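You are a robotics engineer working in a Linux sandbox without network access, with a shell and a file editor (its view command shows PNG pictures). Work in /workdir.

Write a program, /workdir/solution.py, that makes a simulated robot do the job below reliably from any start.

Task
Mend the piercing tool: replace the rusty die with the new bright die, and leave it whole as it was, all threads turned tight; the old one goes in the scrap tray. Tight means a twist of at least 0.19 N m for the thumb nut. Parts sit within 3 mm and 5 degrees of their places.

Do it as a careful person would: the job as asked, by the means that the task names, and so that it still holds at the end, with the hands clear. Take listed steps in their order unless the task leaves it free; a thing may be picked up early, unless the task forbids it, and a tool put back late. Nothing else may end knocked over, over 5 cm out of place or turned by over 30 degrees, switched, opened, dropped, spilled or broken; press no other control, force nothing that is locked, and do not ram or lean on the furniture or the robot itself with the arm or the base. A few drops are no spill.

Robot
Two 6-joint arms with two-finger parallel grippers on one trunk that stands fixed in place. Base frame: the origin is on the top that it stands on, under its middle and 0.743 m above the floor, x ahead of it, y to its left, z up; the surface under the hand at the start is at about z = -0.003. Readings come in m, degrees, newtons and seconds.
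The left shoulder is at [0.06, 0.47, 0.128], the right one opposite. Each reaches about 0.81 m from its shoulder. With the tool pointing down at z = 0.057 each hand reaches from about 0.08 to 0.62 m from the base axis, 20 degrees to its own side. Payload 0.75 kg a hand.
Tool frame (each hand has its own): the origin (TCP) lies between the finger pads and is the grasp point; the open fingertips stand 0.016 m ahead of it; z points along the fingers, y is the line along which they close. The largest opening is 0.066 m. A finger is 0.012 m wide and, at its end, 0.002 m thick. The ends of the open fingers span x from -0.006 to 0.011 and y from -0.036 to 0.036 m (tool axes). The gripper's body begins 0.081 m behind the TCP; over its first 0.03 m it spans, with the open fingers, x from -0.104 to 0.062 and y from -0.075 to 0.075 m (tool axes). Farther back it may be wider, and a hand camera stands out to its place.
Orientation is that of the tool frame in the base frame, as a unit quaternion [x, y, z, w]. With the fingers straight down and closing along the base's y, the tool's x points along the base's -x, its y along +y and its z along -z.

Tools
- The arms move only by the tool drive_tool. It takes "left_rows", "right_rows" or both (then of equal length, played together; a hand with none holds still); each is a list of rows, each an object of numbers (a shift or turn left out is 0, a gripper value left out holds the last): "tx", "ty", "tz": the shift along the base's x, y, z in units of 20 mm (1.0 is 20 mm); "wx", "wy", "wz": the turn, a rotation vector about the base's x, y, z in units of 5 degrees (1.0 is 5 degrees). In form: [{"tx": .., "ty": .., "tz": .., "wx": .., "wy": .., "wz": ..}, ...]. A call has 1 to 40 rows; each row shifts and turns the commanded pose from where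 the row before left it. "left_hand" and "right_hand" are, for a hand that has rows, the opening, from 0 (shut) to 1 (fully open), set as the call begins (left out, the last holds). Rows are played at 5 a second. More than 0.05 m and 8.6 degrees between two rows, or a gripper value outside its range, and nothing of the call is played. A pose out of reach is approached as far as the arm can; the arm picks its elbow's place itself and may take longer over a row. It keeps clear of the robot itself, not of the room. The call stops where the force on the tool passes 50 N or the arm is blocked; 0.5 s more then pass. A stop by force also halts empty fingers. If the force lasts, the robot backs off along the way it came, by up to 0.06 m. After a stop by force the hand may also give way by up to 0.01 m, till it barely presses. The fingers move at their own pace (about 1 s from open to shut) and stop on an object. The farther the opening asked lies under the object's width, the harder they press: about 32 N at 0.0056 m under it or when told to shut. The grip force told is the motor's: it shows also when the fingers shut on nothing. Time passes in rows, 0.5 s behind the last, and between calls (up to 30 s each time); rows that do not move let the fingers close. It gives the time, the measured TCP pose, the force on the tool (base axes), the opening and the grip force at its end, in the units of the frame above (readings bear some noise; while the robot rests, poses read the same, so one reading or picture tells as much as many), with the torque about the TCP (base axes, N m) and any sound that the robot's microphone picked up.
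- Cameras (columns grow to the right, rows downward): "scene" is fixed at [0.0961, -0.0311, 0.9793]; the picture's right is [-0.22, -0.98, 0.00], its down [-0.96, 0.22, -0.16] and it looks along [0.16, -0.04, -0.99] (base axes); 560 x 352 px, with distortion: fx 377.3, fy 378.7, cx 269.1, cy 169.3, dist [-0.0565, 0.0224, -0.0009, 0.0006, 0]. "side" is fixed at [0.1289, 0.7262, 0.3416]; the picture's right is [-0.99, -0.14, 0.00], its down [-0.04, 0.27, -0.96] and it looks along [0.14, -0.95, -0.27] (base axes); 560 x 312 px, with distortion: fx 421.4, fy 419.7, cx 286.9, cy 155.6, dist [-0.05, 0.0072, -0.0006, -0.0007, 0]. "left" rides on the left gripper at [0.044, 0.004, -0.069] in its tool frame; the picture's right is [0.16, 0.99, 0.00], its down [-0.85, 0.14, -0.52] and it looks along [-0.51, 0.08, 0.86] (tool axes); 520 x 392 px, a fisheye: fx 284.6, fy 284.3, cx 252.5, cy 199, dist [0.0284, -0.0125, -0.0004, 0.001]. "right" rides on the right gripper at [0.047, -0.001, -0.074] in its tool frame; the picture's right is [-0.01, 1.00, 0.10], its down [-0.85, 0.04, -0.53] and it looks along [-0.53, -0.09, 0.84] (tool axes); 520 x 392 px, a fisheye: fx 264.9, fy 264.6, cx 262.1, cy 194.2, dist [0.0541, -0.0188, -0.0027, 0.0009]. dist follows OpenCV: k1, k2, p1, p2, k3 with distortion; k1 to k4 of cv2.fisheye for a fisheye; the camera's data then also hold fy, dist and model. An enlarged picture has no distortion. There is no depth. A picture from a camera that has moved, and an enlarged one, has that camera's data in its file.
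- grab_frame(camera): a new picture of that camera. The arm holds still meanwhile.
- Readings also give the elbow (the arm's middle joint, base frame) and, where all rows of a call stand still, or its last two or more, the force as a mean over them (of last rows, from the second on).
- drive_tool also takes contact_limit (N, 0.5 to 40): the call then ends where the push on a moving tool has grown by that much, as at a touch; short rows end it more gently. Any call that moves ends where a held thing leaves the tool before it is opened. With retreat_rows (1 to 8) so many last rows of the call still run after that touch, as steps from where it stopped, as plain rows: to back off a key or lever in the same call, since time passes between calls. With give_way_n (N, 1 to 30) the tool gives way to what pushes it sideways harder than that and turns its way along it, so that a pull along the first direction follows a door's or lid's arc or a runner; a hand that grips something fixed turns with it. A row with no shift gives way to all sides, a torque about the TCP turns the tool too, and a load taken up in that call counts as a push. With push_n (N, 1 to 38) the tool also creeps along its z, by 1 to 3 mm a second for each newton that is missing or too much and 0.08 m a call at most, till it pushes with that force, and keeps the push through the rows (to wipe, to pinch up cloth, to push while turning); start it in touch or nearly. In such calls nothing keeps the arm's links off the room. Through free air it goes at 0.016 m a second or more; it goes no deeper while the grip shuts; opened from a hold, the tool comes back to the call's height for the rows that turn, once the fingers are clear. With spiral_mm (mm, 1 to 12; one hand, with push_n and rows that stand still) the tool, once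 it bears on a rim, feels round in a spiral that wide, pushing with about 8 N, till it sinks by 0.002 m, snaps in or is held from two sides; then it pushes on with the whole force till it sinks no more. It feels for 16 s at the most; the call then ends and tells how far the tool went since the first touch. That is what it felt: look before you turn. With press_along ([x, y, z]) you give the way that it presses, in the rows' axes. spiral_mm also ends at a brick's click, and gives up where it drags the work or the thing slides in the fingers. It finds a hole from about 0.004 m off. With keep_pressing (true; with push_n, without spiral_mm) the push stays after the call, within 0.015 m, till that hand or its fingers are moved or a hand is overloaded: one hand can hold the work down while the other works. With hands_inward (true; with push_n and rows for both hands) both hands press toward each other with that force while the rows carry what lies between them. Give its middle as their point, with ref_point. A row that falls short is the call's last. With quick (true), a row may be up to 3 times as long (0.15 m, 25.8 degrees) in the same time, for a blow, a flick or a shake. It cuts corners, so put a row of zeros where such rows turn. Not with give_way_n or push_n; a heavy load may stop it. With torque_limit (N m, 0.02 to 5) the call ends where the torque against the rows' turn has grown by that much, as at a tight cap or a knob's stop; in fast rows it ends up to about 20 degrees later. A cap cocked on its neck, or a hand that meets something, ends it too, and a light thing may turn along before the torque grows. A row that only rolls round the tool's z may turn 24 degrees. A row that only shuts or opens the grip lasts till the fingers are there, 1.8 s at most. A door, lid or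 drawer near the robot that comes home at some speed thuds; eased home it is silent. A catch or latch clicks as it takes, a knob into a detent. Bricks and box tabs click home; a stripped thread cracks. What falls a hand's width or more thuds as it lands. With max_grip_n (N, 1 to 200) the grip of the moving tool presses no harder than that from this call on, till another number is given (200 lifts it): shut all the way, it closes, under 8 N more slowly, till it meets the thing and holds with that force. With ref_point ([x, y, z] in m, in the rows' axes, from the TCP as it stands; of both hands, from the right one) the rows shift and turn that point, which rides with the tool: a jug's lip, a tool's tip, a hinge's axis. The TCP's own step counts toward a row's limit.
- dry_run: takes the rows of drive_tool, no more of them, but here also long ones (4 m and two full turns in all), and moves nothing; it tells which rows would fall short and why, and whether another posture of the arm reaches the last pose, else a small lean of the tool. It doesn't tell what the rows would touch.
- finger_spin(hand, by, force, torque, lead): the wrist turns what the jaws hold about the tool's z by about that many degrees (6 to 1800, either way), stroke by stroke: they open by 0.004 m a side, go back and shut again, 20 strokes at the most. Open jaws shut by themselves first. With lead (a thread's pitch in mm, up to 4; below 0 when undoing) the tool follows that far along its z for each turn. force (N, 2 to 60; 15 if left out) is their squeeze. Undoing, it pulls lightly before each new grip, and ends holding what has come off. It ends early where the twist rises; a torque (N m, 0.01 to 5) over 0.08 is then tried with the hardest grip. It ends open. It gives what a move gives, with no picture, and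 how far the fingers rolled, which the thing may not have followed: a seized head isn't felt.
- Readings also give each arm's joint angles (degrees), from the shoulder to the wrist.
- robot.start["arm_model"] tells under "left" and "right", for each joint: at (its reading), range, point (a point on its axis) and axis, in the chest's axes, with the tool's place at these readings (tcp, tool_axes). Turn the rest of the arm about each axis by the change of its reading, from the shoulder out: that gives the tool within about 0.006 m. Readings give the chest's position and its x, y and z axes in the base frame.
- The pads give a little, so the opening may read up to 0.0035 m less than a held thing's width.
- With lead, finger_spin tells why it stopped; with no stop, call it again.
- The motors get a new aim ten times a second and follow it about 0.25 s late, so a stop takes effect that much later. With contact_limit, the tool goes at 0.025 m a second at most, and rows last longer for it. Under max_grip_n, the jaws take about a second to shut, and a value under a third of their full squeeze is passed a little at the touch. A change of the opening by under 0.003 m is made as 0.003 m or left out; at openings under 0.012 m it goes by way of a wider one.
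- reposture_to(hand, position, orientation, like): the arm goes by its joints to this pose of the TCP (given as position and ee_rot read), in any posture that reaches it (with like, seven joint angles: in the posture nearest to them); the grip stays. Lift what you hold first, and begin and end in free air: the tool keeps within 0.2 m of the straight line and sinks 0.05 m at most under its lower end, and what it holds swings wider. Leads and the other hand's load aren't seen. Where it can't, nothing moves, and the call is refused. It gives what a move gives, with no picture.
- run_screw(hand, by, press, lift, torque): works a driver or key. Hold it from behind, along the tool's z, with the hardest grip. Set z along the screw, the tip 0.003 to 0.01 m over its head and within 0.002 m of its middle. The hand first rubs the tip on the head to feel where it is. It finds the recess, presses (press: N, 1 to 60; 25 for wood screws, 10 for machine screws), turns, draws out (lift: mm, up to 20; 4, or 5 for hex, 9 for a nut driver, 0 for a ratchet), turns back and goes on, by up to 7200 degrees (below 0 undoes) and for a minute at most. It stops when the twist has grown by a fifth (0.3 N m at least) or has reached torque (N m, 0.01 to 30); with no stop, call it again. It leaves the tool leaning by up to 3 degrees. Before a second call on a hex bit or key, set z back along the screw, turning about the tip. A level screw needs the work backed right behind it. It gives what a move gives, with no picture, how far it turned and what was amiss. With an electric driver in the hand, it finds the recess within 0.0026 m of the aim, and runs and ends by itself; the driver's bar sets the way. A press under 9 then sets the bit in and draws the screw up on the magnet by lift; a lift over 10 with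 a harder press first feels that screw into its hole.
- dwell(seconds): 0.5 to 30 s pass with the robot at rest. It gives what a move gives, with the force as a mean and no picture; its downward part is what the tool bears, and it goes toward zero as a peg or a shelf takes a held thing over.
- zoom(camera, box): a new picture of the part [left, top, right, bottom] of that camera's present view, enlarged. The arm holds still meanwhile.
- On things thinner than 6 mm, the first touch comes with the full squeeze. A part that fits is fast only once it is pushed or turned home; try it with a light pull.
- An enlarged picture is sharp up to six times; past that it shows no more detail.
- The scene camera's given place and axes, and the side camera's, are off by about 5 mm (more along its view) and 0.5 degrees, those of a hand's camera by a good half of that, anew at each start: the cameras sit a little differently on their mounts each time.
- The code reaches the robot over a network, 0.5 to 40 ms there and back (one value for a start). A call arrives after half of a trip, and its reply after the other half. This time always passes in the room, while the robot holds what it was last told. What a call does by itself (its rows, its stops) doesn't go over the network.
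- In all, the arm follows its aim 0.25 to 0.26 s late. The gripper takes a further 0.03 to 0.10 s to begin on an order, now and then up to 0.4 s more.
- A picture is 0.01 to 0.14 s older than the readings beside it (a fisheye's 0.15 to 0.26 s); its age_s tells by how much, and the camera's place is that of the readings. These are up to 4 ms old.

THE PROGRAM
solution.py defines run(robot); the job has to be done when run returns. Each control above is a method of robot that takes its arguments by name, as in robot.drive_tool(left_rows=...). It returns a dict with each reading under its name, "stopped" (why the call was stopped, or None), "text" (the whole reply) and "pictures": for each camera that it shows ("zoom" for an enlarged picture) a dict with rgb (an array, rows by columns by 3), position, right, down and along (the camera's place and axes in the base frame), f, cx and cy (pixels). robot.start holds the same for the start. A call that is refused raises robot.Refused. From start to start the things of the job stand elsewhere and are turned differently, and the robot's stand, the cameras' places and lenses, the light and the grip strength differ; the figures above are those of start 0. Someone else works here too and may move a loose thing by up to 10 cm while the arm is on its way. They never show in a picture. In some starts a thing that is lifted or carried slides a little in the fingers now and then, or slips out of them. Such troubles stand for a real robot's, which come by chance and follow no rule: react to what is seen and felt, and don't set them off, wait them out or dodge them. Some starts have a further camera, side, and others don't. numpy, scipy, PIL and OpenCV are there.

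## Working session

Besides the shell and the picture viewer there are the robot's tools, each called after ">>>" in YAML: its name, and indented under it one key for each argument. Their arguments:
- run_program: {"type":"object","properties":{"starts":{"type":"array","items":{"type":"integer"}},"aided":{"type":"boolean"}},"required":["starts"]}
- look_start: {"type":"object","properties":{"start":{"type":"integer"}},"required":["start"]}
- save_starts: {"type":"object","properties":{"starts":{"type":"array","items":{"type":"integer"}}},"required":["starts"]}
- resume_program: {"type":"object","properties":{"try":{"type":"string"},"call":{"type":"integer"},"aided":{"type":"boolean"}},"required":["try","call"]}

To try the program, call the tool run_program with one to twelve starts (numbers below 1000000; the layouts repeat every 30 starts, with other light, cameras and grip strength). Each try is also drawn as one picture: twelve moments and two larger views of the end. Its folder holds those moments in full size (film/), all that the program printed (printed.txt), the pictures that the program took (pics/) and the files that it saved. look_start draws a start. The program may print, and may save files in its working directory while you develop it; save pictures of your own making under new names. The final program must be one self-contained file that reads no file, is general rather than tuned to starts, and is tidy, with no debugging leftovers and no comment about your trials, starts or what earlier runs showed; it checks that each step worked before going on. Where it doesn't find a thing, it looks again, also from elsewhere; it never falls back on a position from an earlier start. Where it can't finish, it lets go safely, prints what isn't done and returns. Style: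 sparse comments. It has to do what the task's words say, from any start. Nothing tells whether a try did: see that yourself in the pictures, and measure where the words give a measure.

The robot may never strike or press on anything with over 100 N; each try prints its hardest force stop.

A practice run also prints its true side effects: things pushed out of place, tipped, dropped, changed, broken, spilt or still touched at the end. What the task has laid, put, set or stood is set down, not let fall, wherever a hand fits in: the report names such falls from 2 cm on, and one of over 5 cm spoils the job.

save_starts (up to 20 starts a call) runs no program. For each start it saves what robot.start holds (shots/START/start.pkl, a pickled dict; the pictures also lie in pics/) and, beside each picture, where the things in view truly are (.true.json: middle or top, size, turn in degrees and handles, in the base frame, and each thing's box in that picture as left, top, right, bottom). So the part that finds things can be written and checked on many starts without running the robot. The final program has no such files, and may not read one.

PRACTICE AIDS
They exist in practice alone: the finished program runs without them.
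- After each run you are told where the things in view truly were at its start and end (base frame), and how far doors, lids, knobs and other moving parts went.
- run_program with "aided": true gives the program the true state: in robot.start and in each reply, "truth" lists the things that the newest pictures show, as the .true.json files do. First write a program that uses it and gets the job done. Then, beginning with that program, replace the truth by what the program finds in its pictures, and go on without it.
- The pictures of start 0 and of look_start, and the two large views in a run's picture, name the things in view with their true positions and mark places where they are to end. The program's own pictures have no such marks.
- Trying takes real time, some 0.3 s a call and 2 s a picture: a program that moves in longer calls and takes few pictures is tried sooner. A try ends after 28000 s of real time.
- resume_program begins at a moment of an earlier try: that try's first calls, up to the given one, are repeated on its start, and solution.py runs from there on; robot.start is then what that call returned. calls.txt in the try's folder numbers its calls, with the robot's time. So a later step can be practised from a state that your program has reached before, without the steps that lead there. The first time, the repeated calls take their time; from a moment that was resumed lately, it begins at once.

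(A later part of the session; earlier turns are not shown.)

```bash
        askew = 0 if self.round else abs(wrap(yaw_of(miss), self.period))
        return norm(miss[:2, 3]) < 2.5 * MM and abs(miss[2, 3]) < height and max(askew, tilt_of(miss)) < 3 * DEG
EOF
cat > d_arm.py <<'EOF'


# ---------------------------------------------------------------- the arm

JOINTS = [0, 1, 3, 4, 5, 6]
FRICTION = np.array([0.30, 0.55, 0.40, 0.17, 0.12, 0.25]) * DEG
ROW_UNITS = np.array([0.02] * 3 + [5 * DEG] * 3)
FULL_OPENING = 66 * MM


class Arm:
    """One arm. Poses are true ones: `error` leads from the motors' reading to the true pose."""

    def __init__(self, robot, side):
        self.robot, self.side, self.reply = robot, side, robot.start
        model, chest = robot.start["arm_model"][side], np.array(robot.start["chest position"])
        self.home_angles = np.array(model["at"])[JOINTS] * DEG
        self.limits = np.array(model["range"])[JOINTS] * DEG
        self.pivots = np.array(model["point"])[JOINTS] + chest
        self.axes = unit(np.array(model["axis"])[JOINTS])
        self.home = pose(rot(rotvec(np.array(model["tool_axes"]).T)), model["tcp"] + chest)
        self.shoulder = self.pivots[1]
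        self.error = np.zeros(6)
        self.aim = self.read
        if tilt_of(self.read) < 5 * DEG:
            self.aim = flat(self.read[:3, 3], yaw_of(self.read)) @ pose(DOWN)
        self.sag = self.inverse(self.aim) - self.inverse(self.read)
        self.still = False

    def value(self, name):
        return np.array(self.reply[f"{self.side}_{name}"], float)

    @property
    def read(self):
        return pose(Rotation.from_quat(self.value("ee_rot")).as_matrix(), self.value("position"))

    @property
    def pose(self):
        return moved(self.read, self.error)

    @property
    def opening(self):
        return float(self.value("gripper_width"))

    @property
    def angles(self):
        return self.value("joint angles")[JOINTS] * DEG

    def bearing(self, place):
        return np.arctan2(*(place - self.shoulder)[1::-1])

    def forward(self, angles):
        T, axes, pivots = np.eye(4), [], []
        for axis, pivot, R in zip(self.axes, self.pivots, rot(self.axes * (angles - self.home_angles)[:, None])):
            axes.append(T[:3, :3] @ axis)
            pivots.append(carry(T, pivot))
            T = T @ pose(R, pivot - R @ pivot)
        T = T @ self.home
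        return T, np.hstack([np.cross(axes, T[:3, 3] - pivots), axes]).T

    def inverse(self, target):
        bearing = self.bearing(target[:3, 3])
        angles = np.array([bearing, 0.3, 1.0, 0, 1.5, wrap(bearing - yaw_of(target))])
        for _ in range(30):
            T, jacobian = self.forward(angles)
            step = np.linalg.solve(jacobian.T @ jacobian + 1e-6 * np.eye(6), jacobian.T @ gap(target, T))
            angles += step * min(1.0, 0.4 / (abs(step).max() + 1e-12))
            if abs(step).max() < 1e-4:
                break
        return wrap(angles)

    def spans(self, target):
        """Whether the joints' ranges allow this pose with some to spare."""
        goal = moved(target, -self.error)
        angles = self.inverse(goal)
        spare = np.array([4, 4, 4, 4, 3, 4]) * DEG, np.array([4, 4, 35, 4, 3, 4]) * DEG
        within = np.all((angles > self.limits[:, 0] + spare[0]) & (angles < self.limits[:, 1] - spare[1]))
        return within and norm(gap(goal, self.forward(angles)[0])) < 1e-3

    def path(self, start, end, pace, turn=8 * DEG):
        """Steps along a straight line, turning the way round that the wrist allows."""
        change = self.inverse(end) - self.inverse(start)
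        swing = change[0] - change[5]
        rest = rotvec(inv(spin(swing) @ start) @ end)
        way = end[:3, 3] - start[:3, 3]
        count = int(max(norm(way) / pace, (abs(swing) + norm(rest)) / turn)) + 1
        poses = [pose(spin(swing * t) @ start @ pose(rot(rest * t)), start[:3, 3] + way * t)
                 for t in np.linspace(0, 1, count + 1)]
        return [gap(b, a) for a, b in zip(poses, poses[1:])]

    def rows(self, steps):
        names = ("tx", "ty", "tz", "wx", "wy", "wz")
        return {f"{self.side}_rows": [dict(zip(names, map(float, step / ROW_UNITS))) for step in steps]}

    def passes(self, route):
        """Whether the arm gets through these poses without meeting the robot itself."""
        aims = [self.aim] + [moved(T, -self.error) for T in route]
        steps = [step for a, b in zip(aims, aims[1:]) for step in self.path(a, b, 0.1, 30 * DEG)]
        return "fall short" not in self.robot.dry_run(**self.rows(steps))["text"]

    def send(self, steps, opening=None, **options):
        if opening is not None:
            options[f"{self.side}_hand"] = float(min(1.0, opening / FULL_OPENING))
        for first in range(0, len(steps), 40):
            self.reply = self.robot.drive_tool(**self.rows(steps[first:first + 40]), **options)
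            for step in steps[first:first + 40]:
                self.aim = moved(self.aim, step)
            self.still = not np.any(steps)
            lag = gap(self.aim, self.read)
            if self.reply["stopped"] or norm(lag[:3]) > 0.05 or norm(lag[3:]) > 15 * DEG:
                self.aim = self.forward(self.inverse(self.read) + self.sag)[0]
                raise Trouble(f"a move ended early ({self.reply['stopped']})")

    def wait(self, **options):
        self.send([np.zeros(6)], **options)

    def shut(self, force=200):
        self.wait(opening=0, max_grip_n=force)
        for _ in range(3):
            before = self.opening
            self.wait()
            if before - self.opening < 0.3 * MM:
                break

    def roll(self, angle):
        count = int(abs(angle) / (20 * DEG)) + 1
        self.send([np.r_[0, 0, 0, self.aim[:3, 2] * angle / count]] * count)

    def roll_to(self, angle):
        self.roll(angle - self.angles[5])

    def move(self, target, free=True, pace=0.03, **options):
        """One straight move, aimed beyond the joints' sag and friction; a free one also measures the sag."""
        goal = moved(target, -self.error)
        before, wanted = self.inverse(self.read), self.inverse(goal)
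        if norm(gap(goal, self.forward(wanted)[0])) > 1e-3 or abs(wanted[5]) > self.limits[5, 1]:
            raise Trouble("a pose is out of reach")
        aimed = wanted + self.sag + FRICTION * np.clip((wanted - before) / (0.08 * DEG), -1, 1)
        self.send(self.path(self.aim, self.forward(aimed)[0], pace), **options)
        if free:
            after = self.inverse(self.read)
            lag, travel = aimed - after, after - before
            seen = np.where(abs(travel) > 0.1 * DEG, lag - FRICTION * np.sign(travel),
                            np.clip(self.sag, lag - 0.8 * FRICTION, lag + 0.8 * FRICTION))
            self.sag += np.where(abs(travel) > 3 * DEG, 0.9, 0.5) * (np.clip(seen, -4 * DEG, 4 * DEG) - self.sag)

    def settle(self, target, side=0.5 * MM, height=1 * MM, turn=0.7 * DEG):
        """Repeats the move until the hand rests at the target; the bounds widen as tries go by."""
        for attempt in range(24):
            miss, ease = gap(target, self.pose), max(1, attempt / 8)
            if norm(miss[:2]) < side * ease and abs(miss[2]) < height * ease and norm(miss[3:]) < turn * ease:
                return
            if attempt > 3 and norm(miss[:3]) > 6 * MM + side:
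                break
            self.move(target, pace=0.015)
        raise Trouble("the hand does not get to its place")

    def lower(self, target, beyond=4 * MM, firmness=1.0):
        """Goes down in small steps until something bears the hand; tells the height left over the target."""
        give = firmness * 3.5 * MM * max(1, norm((target[:3, 3] - self.shoulder)[:2]) / 0.36) ** 1.5
        left = self.pose[2, 3] - target[2, 3]
        for z in np.arange(left - 2 * MM, -beyond - give - 2 * MM, -2 * MM):
            self.move(shift(z=z) @ target, free=False)
            before, left = left, self.pose[2, 3] - target[2, 3]
            if left - z > give and before - left < 0.8 * MM:
                break
        return left

    def lift(self, height):
        """Draws the hand straight up; tells how far it rose."""
        start = self.pose
        for z in sorted({min(3 * MM, height), height}):
            self.move(shift(z=z) @ start, free=False, pace=6 * MM)
        return self.pose[2, 3] - start[2, 3]
EOF
cat > e_job.py <<'EOF'


# ---------------------------------------------------------------- seeing the bench

BENCH = -4 * MM
TRAY_RIM, TRAY_FLOOR = 29 * MM, 4 * MM
WORK_AREA = np.array([(-0.08, -0.6, BENCH), (0.56, 0.36, BENCH)])
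REST = {"left": pose(DOWN, (0.25, 0.45, 0.28)), "right": pose(DOWN, (0.27, -0.47, 0.28))}
HAND_FIELD = np.array([(80, 0, 20), (0, 70, 20), (0, -70, 20), (-30, 0, 20)]) * MM
LOOSE = (4 * MM,) * 3 + (4 * DEG,) * 3


def box_round(points, margin):
    return np.vstack([points + margin * step for step in np.r_[np.eye(3)[:2], -np.eye(3)[:2]]])


def on_bench(point):
    return np.all((point[:2] > WORK_AREA[0, :2]) & (point[:2] < WORK_AREA[1, :2]))


class Bench:
    """What the cameras have shown of the tool, its parts and the tray."""

    def __init__(self, robot, arm):
        self.robot, self.arm = robot, arm
        self.lenses = {name: View(robot.start["pictures"][name]) for name in ("scene", arm.side)}
        self.mount = inv(arm.read) @ self.lenses[arm.side].pose
        self.tool = self.tray = self.held = self.in_hand = None
        self.unit, self.base, self.parts = MM, Shape(), []

    def at(self, x, y, z, yaw=0.0):
        return self.tool @ flat(np.array([x, y, z]) * self.unit, yaw * DEG)

    def zoom(self, camera, points):
        lens = self.lenses[camera]
        pixels = lens.project(points)
        size = np.array([lens.width, lens.height])
        low = np.clip(pixels.min(0), 0, size - 30)
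        high = np.clip(pixels.max(0), low + 30, size)
        return View(self.robot.zoom(camera=camera, box=[int(v) for v in (*low, *high)])["pictures"]["zoom"])

    def scene_view(self, points=None):
        corners = np.array(list(product(*WORK_AREA.T)))
        return self.zoom("scene", corners if points is None else points)

    def hand_view(self, points=None):
        arm = self.arm
        if not arm.still:
            arm.wait()
        self.lenses[arm.side].pose = arm.pose @ self.mount
        view = self.zoom(arm.side, carry(arm.pose, HAND_FIELD) if points is None else points)
        view.pose = arm.pose @ self.mount
        view.cover = finger_bulk(arm.opening).at(arm.pose)
        return view

    def solids(self, but=None):
        shape = self.base.at(self.tool).bulk()
        for part in self.parts:
            if part is not but and part is not self.held and part.pose is not None:
                shape += part.shape.bulk().at(part.pose)
        return shape

    def tray_walls(self):
        walls = Shape()
        if self.tray is None:
            return walls
        x, y = self.tray.sides / 2
        for side in (-1, 1):
            walls.prism(rectangle(*sorted((side * x, side * (x - 6 * MM))), -y, y), -TRAY_RIM, 2 * MM)
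            walls.prism(rectangle(-x, x, *sorted((side * y, side * (y - 6 * MM)))), -TRAY_RIM, 2 * MM)
        return walls.at(self.tray.pose)

    def ground(self, point, but):
        """The height of what stands on the bench at this point."""
        solids = self.solids(but)
        heights = BENCH + np.arange(70) * MM
        return next((z for z in heights[::-1] if solids.room(np.array([[*point[:2], z]])) < 0), BENCH)

    def lookouts(self, nearby=False):
        """Brings the arm into position for one look after the other; yields the camera to use."""
        arm = self.arm
        here = flat(arm.pose[:3, 3] * (1, 1, 0), yaw_of(arm.pose)) @ pose(DOWN, UP * 0.17)
        if nearby and arm.spans(here):
            arm.lift(0.03)
            arm.move(here)
            yield self.hand_view
        if arm.pose[2, 3] < 0.12:
            arm.move(shift(z=0.14 - arm.pose[2, 3]) @ arm.pose)
        arm.move(REST[arm.side] if self.held is None else shift(z=-0.16) @ REST[arm.side])
        yield self.scene_view
        for reach, bearing in ((0.3, 5), (0.3, 45), (0.45, 40), (0.45, 68), (0.3, 85), (0.2, 50)):
            station = flat(arm.shoulder * (1, 1, 0), bearing * DEG) @ pose(DOWN, (reach, 0, 0.2))
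            if arm.spans(station) and arm.passes([station]):
                arm.move(station)
                yield self.hand_view

    def find_tool(self, camera):
        model = base_shape() + plate_shape().at(shift(z=PLATE_SEAT)) + die_shape().bulk().at(shift(z=POCKET_FLOOR))
        for x in STUDS:
            model += nut_shape().bulk().at(shift(x, 0, NUT_SEAT + 1))
        nuts = [patch.centre for patch in camera().patches("brass", BENCH + 63 * MM)
                if on_bench(patch.centre) and 18 * MM < patch.sides.min() and patch.sides.max() < 45 * MM]
        pairs = [(a, b) for a, b in combinations(nuts, 2) if 72 * MM < norm(a - b) < 96 * MM]
        for a, b in sorted(pairs, key=lambda pair: pair[0][0] + pair[1][0])[:3]:
            size = norm(a - b) / np.ptp(STUDS)
            guess = flat(((a + b) / 2) * (1, 1, 0) + UP * BENCH, np.arctan2(*(a - b)[1::-1]))
            view = camera(box_round(np.array([a, b]), 0.085))
            guesses = [guess @ spin(turn * DEG) for turn in (0, 180, -2, 2, 178, 182)]
            fit = match(view, model.at(np.eye(4), size), guesses, (4 * MM, 4 * MM, 0, 0, 0, 2 * DEG, 0.03), 0.012)
            if fit and fit.share > 0.68:
                self.tool, self.unit = fit.pose, size * fit.size
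                self.base = base_shape().at(np.eye(4), self.unit)
                return True
        return False

    def find_tray(self, camera):
        trays = [patch for patch in camera().patches("red", BENCH + TRAY_RIM)
                 if on_bench(patch.centre) and 0.06 < patch.sides.min() and patch.sides.max() < 0.24]
        if trays:
            self.tray = min(trays, key=lambda patch: norm(patch.centre - self.tool[:3, 3]))
        return bool(trays)

    def find(self, part, camera):
        part.pose, view = None, camera()
        known = self.solids(part)
        others = [carry(p.pose, UP * p.size[2]) for p in self.parts if p.pose is not None and p.colour == part.colour]
        patches = [patch for patch in view.patches(part.colour, BENCH + part.size[2])
                   if on_bench(patch.centre) and patch.sides.min() > 0.4 * part.size[1]]
        patches.sort(key=lambda patch: norm(np.log(np.sort(patch.sides) / part.size[1::-1])))
        for patch in patches[:4]:
            pixel, place = view.project(patch.centre), patch.centre
            for _ in range(3):
                place = view.on_level(pixel, self.ground(place, part) + part.size[2])
            close = camera(box_round(place[None], 0.6 * part.size[0] + 0.015))
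            close.cover += known.at(shift(z=-3 * MM))
            freedom = np.array(LOOSE) * (1, 1, 1, 2, 2, 1)
            fit = match(close, part.shape, part.all_ways(flat(place - UP * part.size[2])), freedom, 0.02)
            if fit and fit.share > 0.75 and all(norm(carry(fit.pose, UP * part.size[2]) - o) > 0.015 for o in others):
                part.pose = fit.pose
                return True
        return False

    def search(self, name, find, nearby=False):
        if not any(find(camera) for camera in self.lookouts(nearby)):
            raise Trouble(f"the {name} is nowhere to be seen")

    def calibrate(self):
        """Finds from the fingertips how the camera sits on the hand."""
        edges = finger_edges(self.arm.opening)
        view = self.hand_view(box_round(carry(self.arm.pose, edges.points), 5 * MM))
        view.cover = Shape()
        guesses = [self.arm.pose @ shift(z=z * MM) for z in (0, -2, 2, -4, 4, -6, 6, -9, 9)]
        fit = match(view, edges, guesses, (4 * MM,) * 3, 0.01)
        if not fit or fit.share < 0.75:
            raise Trouble("the hand's camera does not show the fingertips")
        self.mount = inv(fit.pose) @ view.pose

    def locate(self):
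        """Finds from the tool's base where the hand truly is."""
        view = self.hand_view()
        hand = self.arm.pose
        if self.held:
            view.cover += self.held.shape.bulk().at(hand @ self.in_hand)
        model = self.base + self.solids().at(inv(self.tool))
        near = [np.zeros(6)]
        far = [(0, 0, z * MM, x * DEG, y * DEG, yaw * DEG) for z in (-12, 0, 12) for yaw in (-6, -3, 0, 3, 6)
               for x, y in ((0, 0), (4, 0), (-4, 0), (0, 4), (0, -4))]
        for steps, span, looseness, enough in ((near, 0.008, 0.3, 0.75), (far, 0.035, 1, 0.65)):
            fit = match(view, model, [moved(self.tool, step) for step in steps], np.array(LOOSE) * looseness, span)
            if fit and fit.share > enough:
                self.arm.error = gap(self.tool @ inv(fit.pose) @ hand, self.arm.read)
                return
        raise Trouble("the hand's camera does not show the tool")

    def sight(self, part, span=0.01):
        """Measures the pose of a part near where it is thought to be."""
        guess = self.arm.pose @ self.in_hand if part is self.held else part.pose
        view = self.hand_view(box_round(carry(guess, part.shape.points), span * 0.7))
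        view.cover += self.solids(part).at(shift(z=-1 * MM))
        near = part.all_ways(guess) if part.round else [guess @ spin(turn * DEG) for turn in (0, -4, 4)]
        for guesses in (near, self.wider(part, guess)):
            fit = match(view, part.shape, guesses, LOOSE, span)
            if fit and fit.share > (0.86 if guesses is near else 0.72):
                part.pose = fit.pose
                if part is self.held:
                    self.in_hand = inv(self.arm.pose) @ fit.pose
                return True
        return False

    def wider(self, part, guess):
        closing = guess[:3, :3].T @ self.arm.pose[:3, 1]
        tilts = (0, -6, 6, -13, 13, -22, 22) if part is self.held else (0,)
        for z, tilt in product((0, -4, 4, -8), tilts):
            T = shift(z=z * MM) @ part.turned(guess, pose(rot(closing * tilt * DEG)))
            yield from [T] if part is self.held and not part.round else part.all_ways(T)


# ---------------------------------------------------------------- the job

STROKE = 160 * DEG
LIGHT_GRIP = 14
TIGHT, TIGHT_ENOUGH = 0.40, 0.24


class Job:
    def __init__(self, robot):
        self.robot = robot
        self.arm = Arm(robot, "right")
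        self.bench = Bench(robot, self.arm)

    def survey(self):
        arm, bench = self.arm, self.bench
        Arm(self.robot, "left").move(REST["left"])
        bench.search("piercing tool", bench.find_tool)
        at, size = bench.at, bench.unit

        def part(name, shape, colour, period, grip_height, x, z, free):
            return Part(name, shape.at(np.eye(4), size), colour, period * DEG, grip_height * size, at(x, 0, z),
                        (free - z) * size)

        self.nuts = [part(f"{side} thumb nut", nut_shape(), "brass", 11.25, 4.5, x, NUT_SEAT, STUD_TOP)
                     for side, x in zip(("left", "right"), STUDS)]
        self.plate = part("stripper plate", plate_shape(), "blue", 180, 2, 0, PLATE_SEAT, STUD_TOP)
        self.rusty = part("rusty die", die_shape(), "rust", 360, 8, 0, POCKET_FLOOR, DECK)
        self.bright = part("bright die", die_shape(), "bright", 360, 9, 0, POCKET_FLOOR, DECK)
        bench.parts = [*self.nuts, self.plate, self.rusty, self.bright]
        for nut, side in zip(self.nuts, np.sign(STUDS)):
            nut.spots = [at(side * x, y, DECK) for x, y in ((33, 48), (-33, 48), (0, 52))]
        self.plate.spots = [at(x, -22, DECK, yaw) for x in (-68, 68) for yaw in (-90, 90)]
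        self.bright.spots = [at(x, -28, DECK, yaw) for x in (61, -61) for yaw in (0, 180)]
        bench.search("bright die", lambda camera: bench.find(self.bright, camera))
        bench.search("scrap tray", bench.find_tray)
        for yaw in (90, 130, 50):
            arm.move(at(0, 10, 150, yaw) @ pose(DOWN), opening=FULL_OPENING)
            with suppress(Trouble):
                bench.calibrate()
                return bench.locate()
        raise Trouble("the hand's camera does not show the tool")

    # ------------------------------------------------------------ moving about

    def outline(self, opening=None):
        """Points on the fingers and on what they hold, in the hand's frame."""
        points = finger_points(opening or self.arm.opening).reshape(-1, 3)
        held = self.bench.held
        return np.vstack([points, carry(self.bench.in_hand, held.shape.points)]) if held else points

    def route(self, target):
        """Up, and across to over the target, clear of everything on the tool."""
        here = self.arm.pose
        margin = 8 * MM + 0.05 * norm((target - here)[:2, 3])
        top = self.bench.at(0, 0, PILLAR_TOP + 3)[2, 3] + margin
        return [shift(z=max(0, top - carry(T, self.outline())[:, 2].min())) @ T for T in (here, target)]

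    def travel(self, target, **options):
        up, over = self.route(target)
        if up[2, 3] > self.arm.pose[2, 3] + 2 * MM:
            self.arm.move(up, pace=0.012)
        self.arm.move(over, **options)

    def choose(self, options, part):
        """Of (cost, hand pose, opening, ...) options, the best that the arm reaches with room for the hand."""
        obstacles = self.bench.solids(part).at(shift(z=-1.5 * MM)) + self.bench.tray_walls()
        ahead = max(self.bench.at(0, 70, 0)[0, 3], part.pose[0, 3] + 0.02)

        def price(option):
            cost, hand, opening = option[:3]
            fingers = carry(hand, finger_points(opening).reshape(-1, 3))
            body = carry(hand, BODY)
            # The leaflet may stand right behind the farthest thing, leaning away.
            leaflet = (ahead + 0.6 * body[:, 2] - body[:, 0]).min()
            cost += max(0, 4 - obstacles.room(fingers) / MM) * 2 + max(0, -leaflet / MM) * 0.2
            return cost + 50 * (obstacles.room(carry(hand, self.outline(opening))) < 0)

        for option in sorted(options, key=price):
            hand = option[1]
            route = self.route(hand) + [shift(z=-6 * MM) @ hand]
            if self.arm.spans(hand) and self.arm.spans(route[1]) and self.arm.passes(route):
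                return option[1:]
        raise Trouble(f"the hand cannot get at the {part.name}")

    # ------------------------------------------------------------ picking and placing

    def suits(self, part, in_hand):
        """Whether a part that is held like this can be put in its seat."""
        if part.round:
            return norm(in_hand[:2, 3]) < 2.5 * MM and tilt_of(in_hand) < 4 * DEG and in_hand[2, 3] < 26 * MM
        hand = part.seat @ inv(in_hand)
        tips = carry(hand, finger_points(part.size[1]).reshape(-1, 3))[:, 2].min()
        return (abs(in_hand[1, 1]) > 0.9 and abs(in_hand[0, 3]) < 15 * MM and tilt_of(in_hand) < 16 * DEG
                and tips > self.bench.at(0, 0, DECK)[2, 3] and self.arm.spans(hand))

    def grips(self, part):
        for yaw in range(0, 360, 30 if part.round else 90):
            for tilt, play in product((0,) if part.round else (0, -12, 12, -24, 24), (6, 3)):
                T = part.pose @ spin(yaw_of(self.bench.tool) - yaw_of(part.pose)) if part.round else part.pose
                hand = T @ flat(UP * part.grip_height, yaw * DEG) @ lean(tilt * DEG) @ pose(DOWN, UP * TIP)
                width = part.size[0 if yaw % 180 else 1]
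                if width + 2 * play * MM < FULL_OPENING:
                    regrip = not self.suits(part, inv(hand) @ part.pose)
                    cost = 4 * regrip + abs(tilt) / 8 + (play < 6) + abs(yaw - 180) / 120
                    yield cost, hand, width + 2 * play * MM, width

    def over_tool(self):
        return norm(carry(inv(self.bench.tool), self.arm.pose[:3, 3])[:2]) < 0.085

    def take(self, part):
        arm, bench = self.arm, self.bench
        if part.pose is None:
            bench.search(part.name, lambda camera: bench.find(part, camera), nearby=True)
        for _ in range(3):
            expected = part.pose
            hand, opening, width = self.choose(self.grips(part), part)
            self.travel(hand, opening=opening)
            if self.over_tool():
                bench.locate()
            self.sight(part, 0.02)
            if norm(gap(part.pose, expected) * (1, 1, 1, 0.05, 0.05, 0.05)) < 0.015:
                break
        in_hand = inv(hand) @ expected
        if part.round:
            in_hand = in_hand @ spin(yaw_of(part.pose) - yaw_of(expected))
        back = shift(z=part.grip_height - part.size[2] - 8 * MM)
        arm.settle(part.pose @ inv(in_hand) @ back, 1.5 * MM, 2 * MM, 1.5 * DEG)
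        self.sight(part, 0.006)
        hand = part.pose @ inv(in_hand)
        arm.settle(hand, 0.7 * MM)
        arm.shut()
        if abs(arm.opening - width) > 3 * MM:
            raise Trouble(f"the fingers missed the {part.name}")
        bench.held, bench.in_hand = part, inv(arm.pose) @ part.pose
        height = part.lead_in + 6 * MM if part.sits(part.lead_in) else 10 * MM
        if arm.lift(height) < height - 7 * MM:
            raise Trouble(f"the {part.name} does not come up")

    def sight(self, part, span):
        if not self.bench.sight(part, span):
            part.pose = None
            raise Trouble(f"the {part.name} is not where it was")

    def check_hold(self, part):
        if self.arm.opening < part.size[1] - 4 * MM or not self.bench.sight(part, 0.007):
            raise Trouble(f"the {part.name} is not in the fingers")

    def let_go(self):
        arm, bench = self.arm, self.bench
        arm.wait(opening=arm.opening + 10 * MM)
        if bench.held:
            bench.held.pose, bench.held = arm.pose @ bench.in_hand, None
        arm.move(arm.pose @ shift(z=-25 * MM), pace=8 * MM)

    def put_aside(self, part):
        arm, bench = self.arm, self.bench
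        self.check_hold(part)
        loose = bench.tray_walls()
        if part is not self.bright and self.bright.pose is not None and not self.bright.sits():
            loose += self.bright.shape.at(self.bright.pose)
        options = []
        for rank, spot in enumerate(part.spots):
            if part.round:
                spot = spot @ spin(yaw_of(bench.at(0, 0, 0, 180) @ pose(DOWN) @ bench.in_hand) - yaw_of(spot))
            hand = spot @ inv(bench.in_hand)
            crowding = max(0, 30 - loose.room(carry(spot, part.shape.points)) / MM)
            options.append((rank / 2 + crowding, hand, arm.opening + 10 * MM, spot))
        hand, _, spot = self.choose(options, part)
        self.travel(hand)
        bench.locate()
        self.check_hold(part)
        hand = spot @ inv(bench.in_hand)
        arm.settle(shift(z=20 * MM) @ hand, 1.2 * MM, 3 * MM, 1.5 * DEG)
        arm.settle(shift(z=4 * MM) @ hand, 1.2 * MM, 1.5 * MM, 1.5 * DEG)
        if arm.lower(hand, firmness=0.7) > 3 * MM:
            part.spots.append(part.spots.pop(0))
            raise Trouble(f"something lies under the {part.name}")
        self.let_go()
        self.sight(part, 0.008)

    def ensure_suits(self, part):
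        self.check_hold(part)
        if not self.suits(part, self.bench.in_hand):
            self.put_aside(part)
            raise Trouble(f"the {part.name} needs another grip")

    def insert(self, part):
        arm, bench = self.arm, self.bench
        self.ensure_suits(part)
        self.travel(part.seat @ inv(bench.in_hand))
        arm.settle(shift(z=part.lead_in + 14 * MM) @ part.seat @ inv(bench.in_hand), 1.5 * MM, 2 * MM, 1.5 * DEG)
        bench.locate()
        for attempt, aside in enumerate([(0, 0), (0, 0), *circle((0, 0), 0.8 * MM, 5)]):
            arm.settle(shift(z=part.lead_in + 5 * MM) @ part.seat @ inv(bench.in_hand), 1 * MM, 1.5 * MM)
            self.ensure_suits(part)
            bench.locate()
            hand = part.seat @ shift(*aside) @ inv(bench.in_hand)
            arm.settle(shift(z=part.lead_in + 2.5 * MM) @ hand, 0.4 * MM, turn=0.5 * DEG)
            if arm.lower(hand, firmness=1 if attempt == 0 else 1.5) < 1.5 * MM:
                break
            arm.lift(hand[2, 3] + part.lead_in + 6 * MM - arm.pose[2, 3])
            self.check_hold(part)
        else:
            raise Trouble(f"the {part.name} does not go in")
        self.let_go()
        bench.locate()
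        self.sight(part, 0.006)
        if not part.sits():
            raise Trouble(f"the {part.name} does not sit right")

    def over_tray(self, spot):
        """Hand poses that put the held die on the tray's floor, the more leaning the farther the reach."""
        for tilt, swing in product(range(0, 56, 5), (0, -25, 25)):
            hand = spin(self.arm.bearing(spot) + swing * DEG) @ lean(-tilt * DEG) @ pose(DOWN)
            points = carry(hand, self.outline())
            die = carry(hand @ self.bench.in_hand, UP * self.rusty.size[2] / 2)
            hand[:3, 3] = (*(spot - die)[:2], BENCH + TRAY_FLOOR - points[:, 2].min())
            yield (tilt + abs(swing)) / 10, hand, self.arm.opening + 10 * MM

    def scrap(self, die):
        arm, bench = self.arm, self.bench
        self.check_hold(die)
        for _ in range(4):
            spot = bench.tray.centre
            hand, _ = self.choose(self.over_tray(spot), die)
            self.travel(hand)
            if not bench.find_tray(bench.hand_view):
                bench.search("scrap tray", bench.find_tray, nearby=True)
            elif bench.tray.inset(spot) > 0.042:
                break
        else:
            raise Trouble("the hand does not get over the scrap tray")
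        arm.settle(shift(z=14 * MM) @ hand, 4 * MM, 4 * MM, 3 * DEG)
        arm.lower(hand, beyond=15 * MM)
        self.let_go()
        arm.move(shift(z=0.04) @ arm.pose)
        if not self.scrapped():
            die.pose = None
            raise Trouble("the rusty die is not in the scrap tray")

    def scrapped(self):
        view = self.bench.hand_view()
        return self.bench.find_tray(lambda: view) and any(
            patch.sides.min() > 15 * MM and self.bench.tray.inset(patch.centre) > 15 * MM
            for patch in view.patches("rust", BENCH + TRAY_FLOOR + self.rusty.size[2]))

    # ------------------------------------------------------------ the thumb nuts

    def on_stud(self, nut, wrist, height):
        """The hand's pose round a nut that stands so high over its seat, with the wrist at this angle."""
        place = carry(nut.seat, UP * (height + nut.grip_height + TIP))
        hand = flat(place, self.arm.bearing(place)) @ pose(DOWN)
        return hand @ spin(wrist - self.arm.inverse(moved(hand, -self.arm.error))[5])

    def height_of(self, nut):
        if not self.bench.sight(nut, 0.005):
            raise Trouble(f"the {nut.name} is not on its stud")
        return nut.pose[2, 3] - nut.seat[2, 3]

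    def grip_on_stud(self, nut, wrist, force):
        arm = self.arm
        opening = nut.size[0] + 16 * MM
        if norm(carry(inv(nut.pose), arm.pose[:3, 3]) - UP * (nut.grip_height + TIP)) < 8 * MM:
            arm.wait(opening=opening)
            arm.roll_to(wrist)
        else:
            self.travel(self.on_stud(nut, wrist, 30 * MM), opening=opening)
            self.bench.locate()
            arm.settle(self.on_stud(nut, wrist, self.height_of(nut) + 16 * MM), 1.5 * MM, 2 * MM, 1.5 * DEG)
            self.bench.locate()
        height = self.height_of(nut)
        arm.settle(self.on_stud(nut, wrist, height), 0.7 * MM)
        arm.shut(force)
        if abs(arm.opening - nut.size[0]) > 3.5 * MM:
            raise Trouble(f"the fingers missed the {nut.name}")
        return height

    def comes_away(self):
        """Pulls lightly; if the nut holds, the pull is taken off again."""
        arm = self.arm
        here, aim = arm.pose, arm.aim
        arm.move(shift(z=7 * MM) @ here, free=False, pace=4 * MM)
        if arm.pose[2, 3] - here[2, 3] > 2.5 * MM:
            return True
        arm.send(arm.path(arm.aim, aim, 0.02))
        return False

    def unscrew(self, nut):
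        arm, bench = self.arm, self.bench
        for _ in range(16):
            self.grip_on_stud(nut, STROKE, 200)
            in_hand = inv(arm.pose) @ nut.pose
            arm.roll_to(-STROKE)
            if self.comes_away():
                bench.held, bench.in_hand = nut, in_hand
                arm.lift(5 * MM)
                return
            nut.pose = shift(z=PITCH * MM * STROKE / np.pi) @ nut.pose
        raise Trouble(f"the {nut.name} does not come off")

    def start_thread(self, nut):
        arm, bench = self.arm, self.bench
        self.ensure_suits(nut)
        self.travel(self.on_stud(nut, -STROKE, nut.lead_in + 15 * MM))
        for aside in [(0, 0), (0, 0), *circle((0, 0), 1 * MM, 4)]:
            bench.locate()
            arm.settle(self.on_stud(nut, -STROKE, nut.lead_in + 10 * MM), 1 * MM, 1.5 * MM)
            self.ensure_suits(nut)
            bench.locate()
            hand = self.on_stud(nut, -STROKE, 0)
            hand[:3, 3] += carry(nut.seat, (*aside, nut.lead_in)) - (hand @ bench.in_hand)[:3, 3]
            arm.settle(shift(z=3 * MM) @ hand, 0.4 * MM)
            arm.lower(hand, beyond=1 * MM, firmness=0.8)
            arm.roll_to(STROKE)
            if not self.comes_away():
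                nut.pose, bench.held = arm.pose @ bench.in_hand, None
                return
            arm.lift(5 * MM)
            arm.roll_to(-STROKE)
        raise Trouble(f"the {nut.name} does not take the thread")

    def tighten(self, nut):
        """Runs the nut down in a light grip, which slips once it is home, then twists it by measure."""
        arm, idle = self.arm, []
        for _ in range(16):
            height = self.grip_on_stud(nut, -STROKE, LIGHT_GRIP)
            arm.roll_to(STROKE - 35 * DEG)
            arm.wait()
            idle.append(arm.value("torque")[2])
            nut.pose = shift(z=-np.clip(height, 0, PITCH * MM * 0.8)) @ nut.pose
            if height > 2.5 * MM:
                continue
            arm.shut()
            twists = []
            for step in range(25):
                arm.roll(1.5 * DEG)
                twists.append(arm.value("torque")[2] - np.clip(np.median(idle[:3]), 0, 0.3))
                if min(twists[-2:]) > TIGHT or (step >= 4 and np.mean(twists[-3:]) < 0.08):
                    break
            if np.mean(twists[-2:]) > TIGHT_ENOUGH:
                return self.let_go()
        raise Trouble(f"the {nut.name} does not get tight")

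    # ------------------------------------------------------------ the sequence

    def recover(self):
        """Brings hand and knowledge into a state from which a step can be tried again."""
        arm, bench = self.arm, self.bench
        arm.wait()
        if bench.held and arm.opening < 8 * MM:
            bench.held.pose, bench.held = None, None
        if not bench.held:
            arm.wait(opening=max(arm.opening + 8 * MM, 40 * MM))
        arm.move(self.route(arm.pose)[0], pace=8 * MM)

    def attempt(self, step, *arguments, tries=4):
        for left in range(tries)[::-1]:
            try:
                return step(*arguments)
            except Trouble:
                if not left:
                    raise
                with suppress(Trouble):
                    self.recover()

    def bring(self, part, deliver):
        def step():
            if self.bench.held is not part:
                self.take(part)
            deliver(part)

        self.attempt(step, tries=8)

    def take_off_nuts(self):
        for nut in self.nuts:
            self.attempt(self.unscrew, nut)
            self.bring(nut, self.put_aside)

    def put_on_nuts(self):
        for nut in self.nuts:
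            self.bring(nut, self.start_thread)
            self.attempt(self.tighten, nut)

    def inspect(self):
        self.travel(self.bench.at(0, 15, 110, 90) @ pose(DOWN), opening=FULL_OPENING)
        self.bench.locate()
        for part in (self.plate, *self.nuts):
            if not (self.bench.sight(part, 0.005) and part.sits(2 * MM)):
                raise Trouble(f"the {part.name} does not sit right")

    def withdraw(self):
        arm = self.arm
        if self.bench.held:
            with suppress(Trouble):
                self.put_aside(self.bench.held)
        if self.bench.held:
            with suppress(Trouble):
                arm.lower(pose(arm.pose, (*arm.pose[:2, 3], BENCH + TIP)))
        with suppress(Trouble):
            self.let_go()
        with suppress(Trouble):
            self.travel(REST["right"])

    def run(self):
        steps = [("finding the tool, the bright die and the tray", lambda: self.attempt(self.survey, tries=1)),
                 ("taking off the thumb nuts", self.take_off_nuts),
                 ("lifting off the stripper plate", lambda: self.bring(self.plate, self.put_aside)),
                 ("putting the rusty die in the scrap tray", lambda: self.bring(self.rusty, self.scrap)),
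                 ("fitting the bright die", lambda: self.bring(self.bright, self.insert)),
                 ("putting back the stripper plate", lambda: self.bring(self.plate, self.insert)),
                 ("tightening the thumb nuts", self.put_on_nuts),
                 ("the last check", lambda: self.attempt(self.inspect, tries=2))]
        try:
            while steps:
                steps[0][1]()
                steps.pop(0)
            print("Done: the bright die is fitted, both nuts are tight and the rusty die is in the scrap tray.")
        except (Trouble, self.robot.Refused) as trouble:
            print(f"Stopped: {trouble}. Not done: {'; '.join(name for name, _ in steps)}.")
        finally:
            self.withdraw()


def run(robot):
    Job(robot).run()
EOF
cat > z_log.py <<'EOF'


import pickle, builtins, time as _time, traceback, os
np.set_printoptions(precision=2,suppress=True,linewidth=250)
_log=open('log.txt','a',buffering=1); _mv=open('moves.txt','a',buffering=1)
U=np.array([MM]*3+[DEG]*3); G=dict(n=0,depth=0,job=None,truth=None)
def log(*a): builtins.print('%4d %5.0f'%(G['n'],G['job'].arm.reply['time'] if G['job'] else 0),' '*G['depth'],*a,file=_log)
class Spy:
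    def __init__(s,r): s._r=r; s.start=r.start; s.Refused=r.Refused
    def __getstate__(s): return {}
    def __getattr__(s,k):
        if k.startswith('_'): raise AttributeError(k)
        def f(**kw):
            r=getattr(s._r,k)(**kw); G['n']+=1; G['truth']=r.get('truth')
            if k=='drive_tool':
                extra=[l for l in r['text'].split('\n') if l and not l.startswith(('left_','right_','time','chest','right joints','left joints'))]
                if extra or r['stopped']: log('!! TEXT',r['stopped'],extra)
                F=r['right_wrist_force']
                if norm(np.array(F))>28: log('!! FORCE',F)
            if k=='dry_run' and 'short' in r['text']: log('dry',r['text'][:150])
            return r
        return f
def loc(T):
    b=G['job'].bench
    if T is None or b.tool is None: return None
    L=inv(b.tool)@T; return '%s yaw %.1f tilt %.1f'%(np.round(L[:3,3]/b.unit,1),yaw_of(L)/DEG,np.arccos(np.clip(L[2,2],-1,1))/DEG)
def wrapm(cls,name,after=None,enter=False):
    f=getattr(cls,name)
    def g(self,*a,**k):
        tag=name+' '+' '.join(p.name for p in a if isinstance(p,Part)); n=G['n']
        if enter: log('>',tag); G['depth']+=1
        try: r=f(self,*a,**k)
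        except Trouble as t:
            if not hasattr(t,'seen'): t.seen=1; log('!! TROUBLE in',tag,':',t,'| hand',loc(G['job'].arm.pose),'w',G['job'].arm.opening)
            raise
        finally: G['depth']-=enter
        if after: log(tag,*after(self,r,G['n']-n,*a))
        return r
    setattr(cls,name,g)
_match=match
def match(view,shape,guesses,freedom,span):
    guesses=list(guesses); t=_time.time(); F=_match(view,shape,guesses,freedom,span); G['share']='%.2f/%d g%d %.1fs'%(F.share if F else 0,len(F.weights) if F else 0,len(guesses),_time.time()-t)
    if not F or F.share<.8:
        log('  weak',G['share']); im=cv2.resize((255*(view.rgb/255.)**.8).astype(np.uint8),None,fx=1,fy=1)
        if F:
            for p,w in zip(F.edges.pixels,F.weights): cv2.circle(im,tuple(np.round(p*16).astype(int).tolist()),14,(0,255,0) if w>.4 else (255,0,0),-1,cv2.LINE_AA,4)
        cv2.imwrite('w%04d.jpg'%G['n'],im[...,::-1]); v=View.__new__(View); v.__dict__={**view.__dict__,'maps':{},'tone':None}
        pickle.dump(dict(view=v.__dict__|{'cover':v.cover.__dict__},shape=shape.__dict__,guesses=guesses,freedom=freedom,span=span),open('w%04d.pkl'%G['n'],'wb'))
    return F
_zoom=Bench.zoom
def zoom(self,*a):
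    v=_zoom(self,*a); os.makedirs('z',exist_ok=True); cv2.imwrite('z/%04d.jpg'%G['n'],v.rgb[...,::-1]); return v
Bench.zoom=zoom
_move=Arm.move
def move(self,target,free=True,**k):
    b=self.inverse(self.read); s=self.sag.copy(); _move(self,target,free,**k)
    builtins.print(G['n'],int(free),*np.round(np.r_[b,self.inverse(moved(target,-self.error)),self.inverse(self.aim),self.inverse(self.read),s]/DEG,3),*np.round(gap(self.pose,target)/U,2),*self.value('wrist_force'),file=_mv)
Arm.move=move
_roll=Arm.roll
def roll(self,a):
    _roll(self,a)
    if abs(a)<3*DEG: G.setdefault('tw',[]).append(float(self.value('torque')[2]))
    else:
        if G.get('tw'): log('twists',G.pop('tw'))
        if self.opening<.032: log('roll %.0f'%(a/DEG),loc(self.pose),'T',self.value('torque')[2],'F',self.value('wrist_force'),'w',self.opening,self.value('gripper_force'))
Arm.roll=roll
for n in ('take','put_aside','insert','scrap','unscrew','start_thread','tighten','recover','inspect','withdraw','survey'): wrapm(Job,n,enter=True)
wrapm(Job,'let_go',lambda s,r,n:(G.pop('tw',''),))
wrapm(Job,'choose',lambda s,r,n,*a:(loc(r[0]),'open %.0f'%(r[1]/MM)))
wrapm(Job,'comes_away',lambda s,r,n:(r,loc(s.arm.pose)))
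wrapm(Job,'scrapped',lambda s,r,n:(r,))
wrapm(Arm,'settle',lambda s,r,n,T,*a:(n,gap(s.pose,T)/U))
wrapm(Arm,'lower',lambda s,r,n,T,*a:(n,gap(s.pose,T)/U,s.value('wrist_force')))
wrapm(Arm,'lift',lambda s,r,n,h:('%.1f of %.1f'%(r/MM,h/MM),s.value('wrist_force')))
wrapm(Arm,'shut',lambda s,r,n,*a:(n,s.opening,s.value('gripper_force')))
wrapm(Bench,'locate',lambda s,r,n:(G['share'],s.arm.error/U))
wrapm(Bench,'calibrate',lambda s,r,n:(G['share'],s.mount[:3,3]/MM))
wrapm(Bench,'sight',lambda s,r,n,p,*a:(r,G['share'],loc(p.pose),*(('in hand',s.in_hand[:3,3]/MM,s.in_hand[:2,2]/DEG) if p is s.held else ())))
wrapm(Bench,'find',lambda s,r,n,p,*a:(r,G.get('share'),loc(p.pose)))
wrapm(Bench,'find_tool',lambda s,r,n,*a:(r,G.get('share'),s.tool[:3,3]/MM if r else '',yaw_of(s.tool)/DEG if r else '','unit %.4f'%(s.unit/MM)))
wrapm(Bench,'find_tray',lambda s,r,n,*a:(r,*((s.tray.centre/MM,s.tray.sides/MM) if r else ())))
def run(robot):
    G['job']=j=Job(Spy(robot)); t=_time.time(); j.run(); log('END real',_time.time()-t,'cpu',_time.process_time())
EOF
cd /workdir; cat > build.sh <<'EOF'
#!/bin/bash
cd /workdir/dev; cat a_geom.py b_vision.py c_parts.py d_arm.py e_job.py "$@" > ../solution.py; python3 -m py_compile ../solution.py
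EOF
./build.sh z_log.py; rm -rf runs/00[3-8]_*/pics; df -h /workdir | tail -1
```

```text
/dev/vda        252G  2.2G   80G   3% /
```

>>> run_program:
  starts: [4]
  aided: true

```text
start 4: the program ran to its end; ended at 688 s after 696 calls; force stops 0; side effects: none; picture: runs/017_start4/film.png
truly, at the start (base frame, m): bright die middle [0.122, -0.12, 0.002], turned 174.0 degrees; stripper plate middle [0.254, -0.173, 0.036], turned -96.0 degrees; thumb nut middle [0.259, -0.13, 0.052], turned 45.0 degrees; thumb nut middle [0.249, -0.215, 0.051], turned -96.0 degrees; rusty die middle [0.254, -0.173, 0.02], turned -96.0 degrees; scrap tray top [0.31, 0.07, -0.004], turned -100.0 degrees; die bench bin middle [0.658, 0.402, 0.02], turned -108.0 degrees; tool leaflet middle [0.574, -0.177, 0.116], turned -98.0 degrees
truly, at the end (base frame, m): bright die middle [0.254, -0.173, 0.02], turned -96.0 degrees; stripper plate middle [0.255, -0.173, 0.036], turned -96.0 degrees; thumb nut middle [0.259, -0.13, 0.051], turned -36.0 degrees; thumb nut middle [0.249, -0.215, 0.051], turned 82.0 degrees; rusty die middle [0.309, 0.07, 0.005], turned -115.0 degrees; scrap tray top [0.311, 0.07, -0.004], turned -100.0 degrees
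Done: the bright die is fitted, both nuts are tight and the rusty die is in the scrap tray.
```

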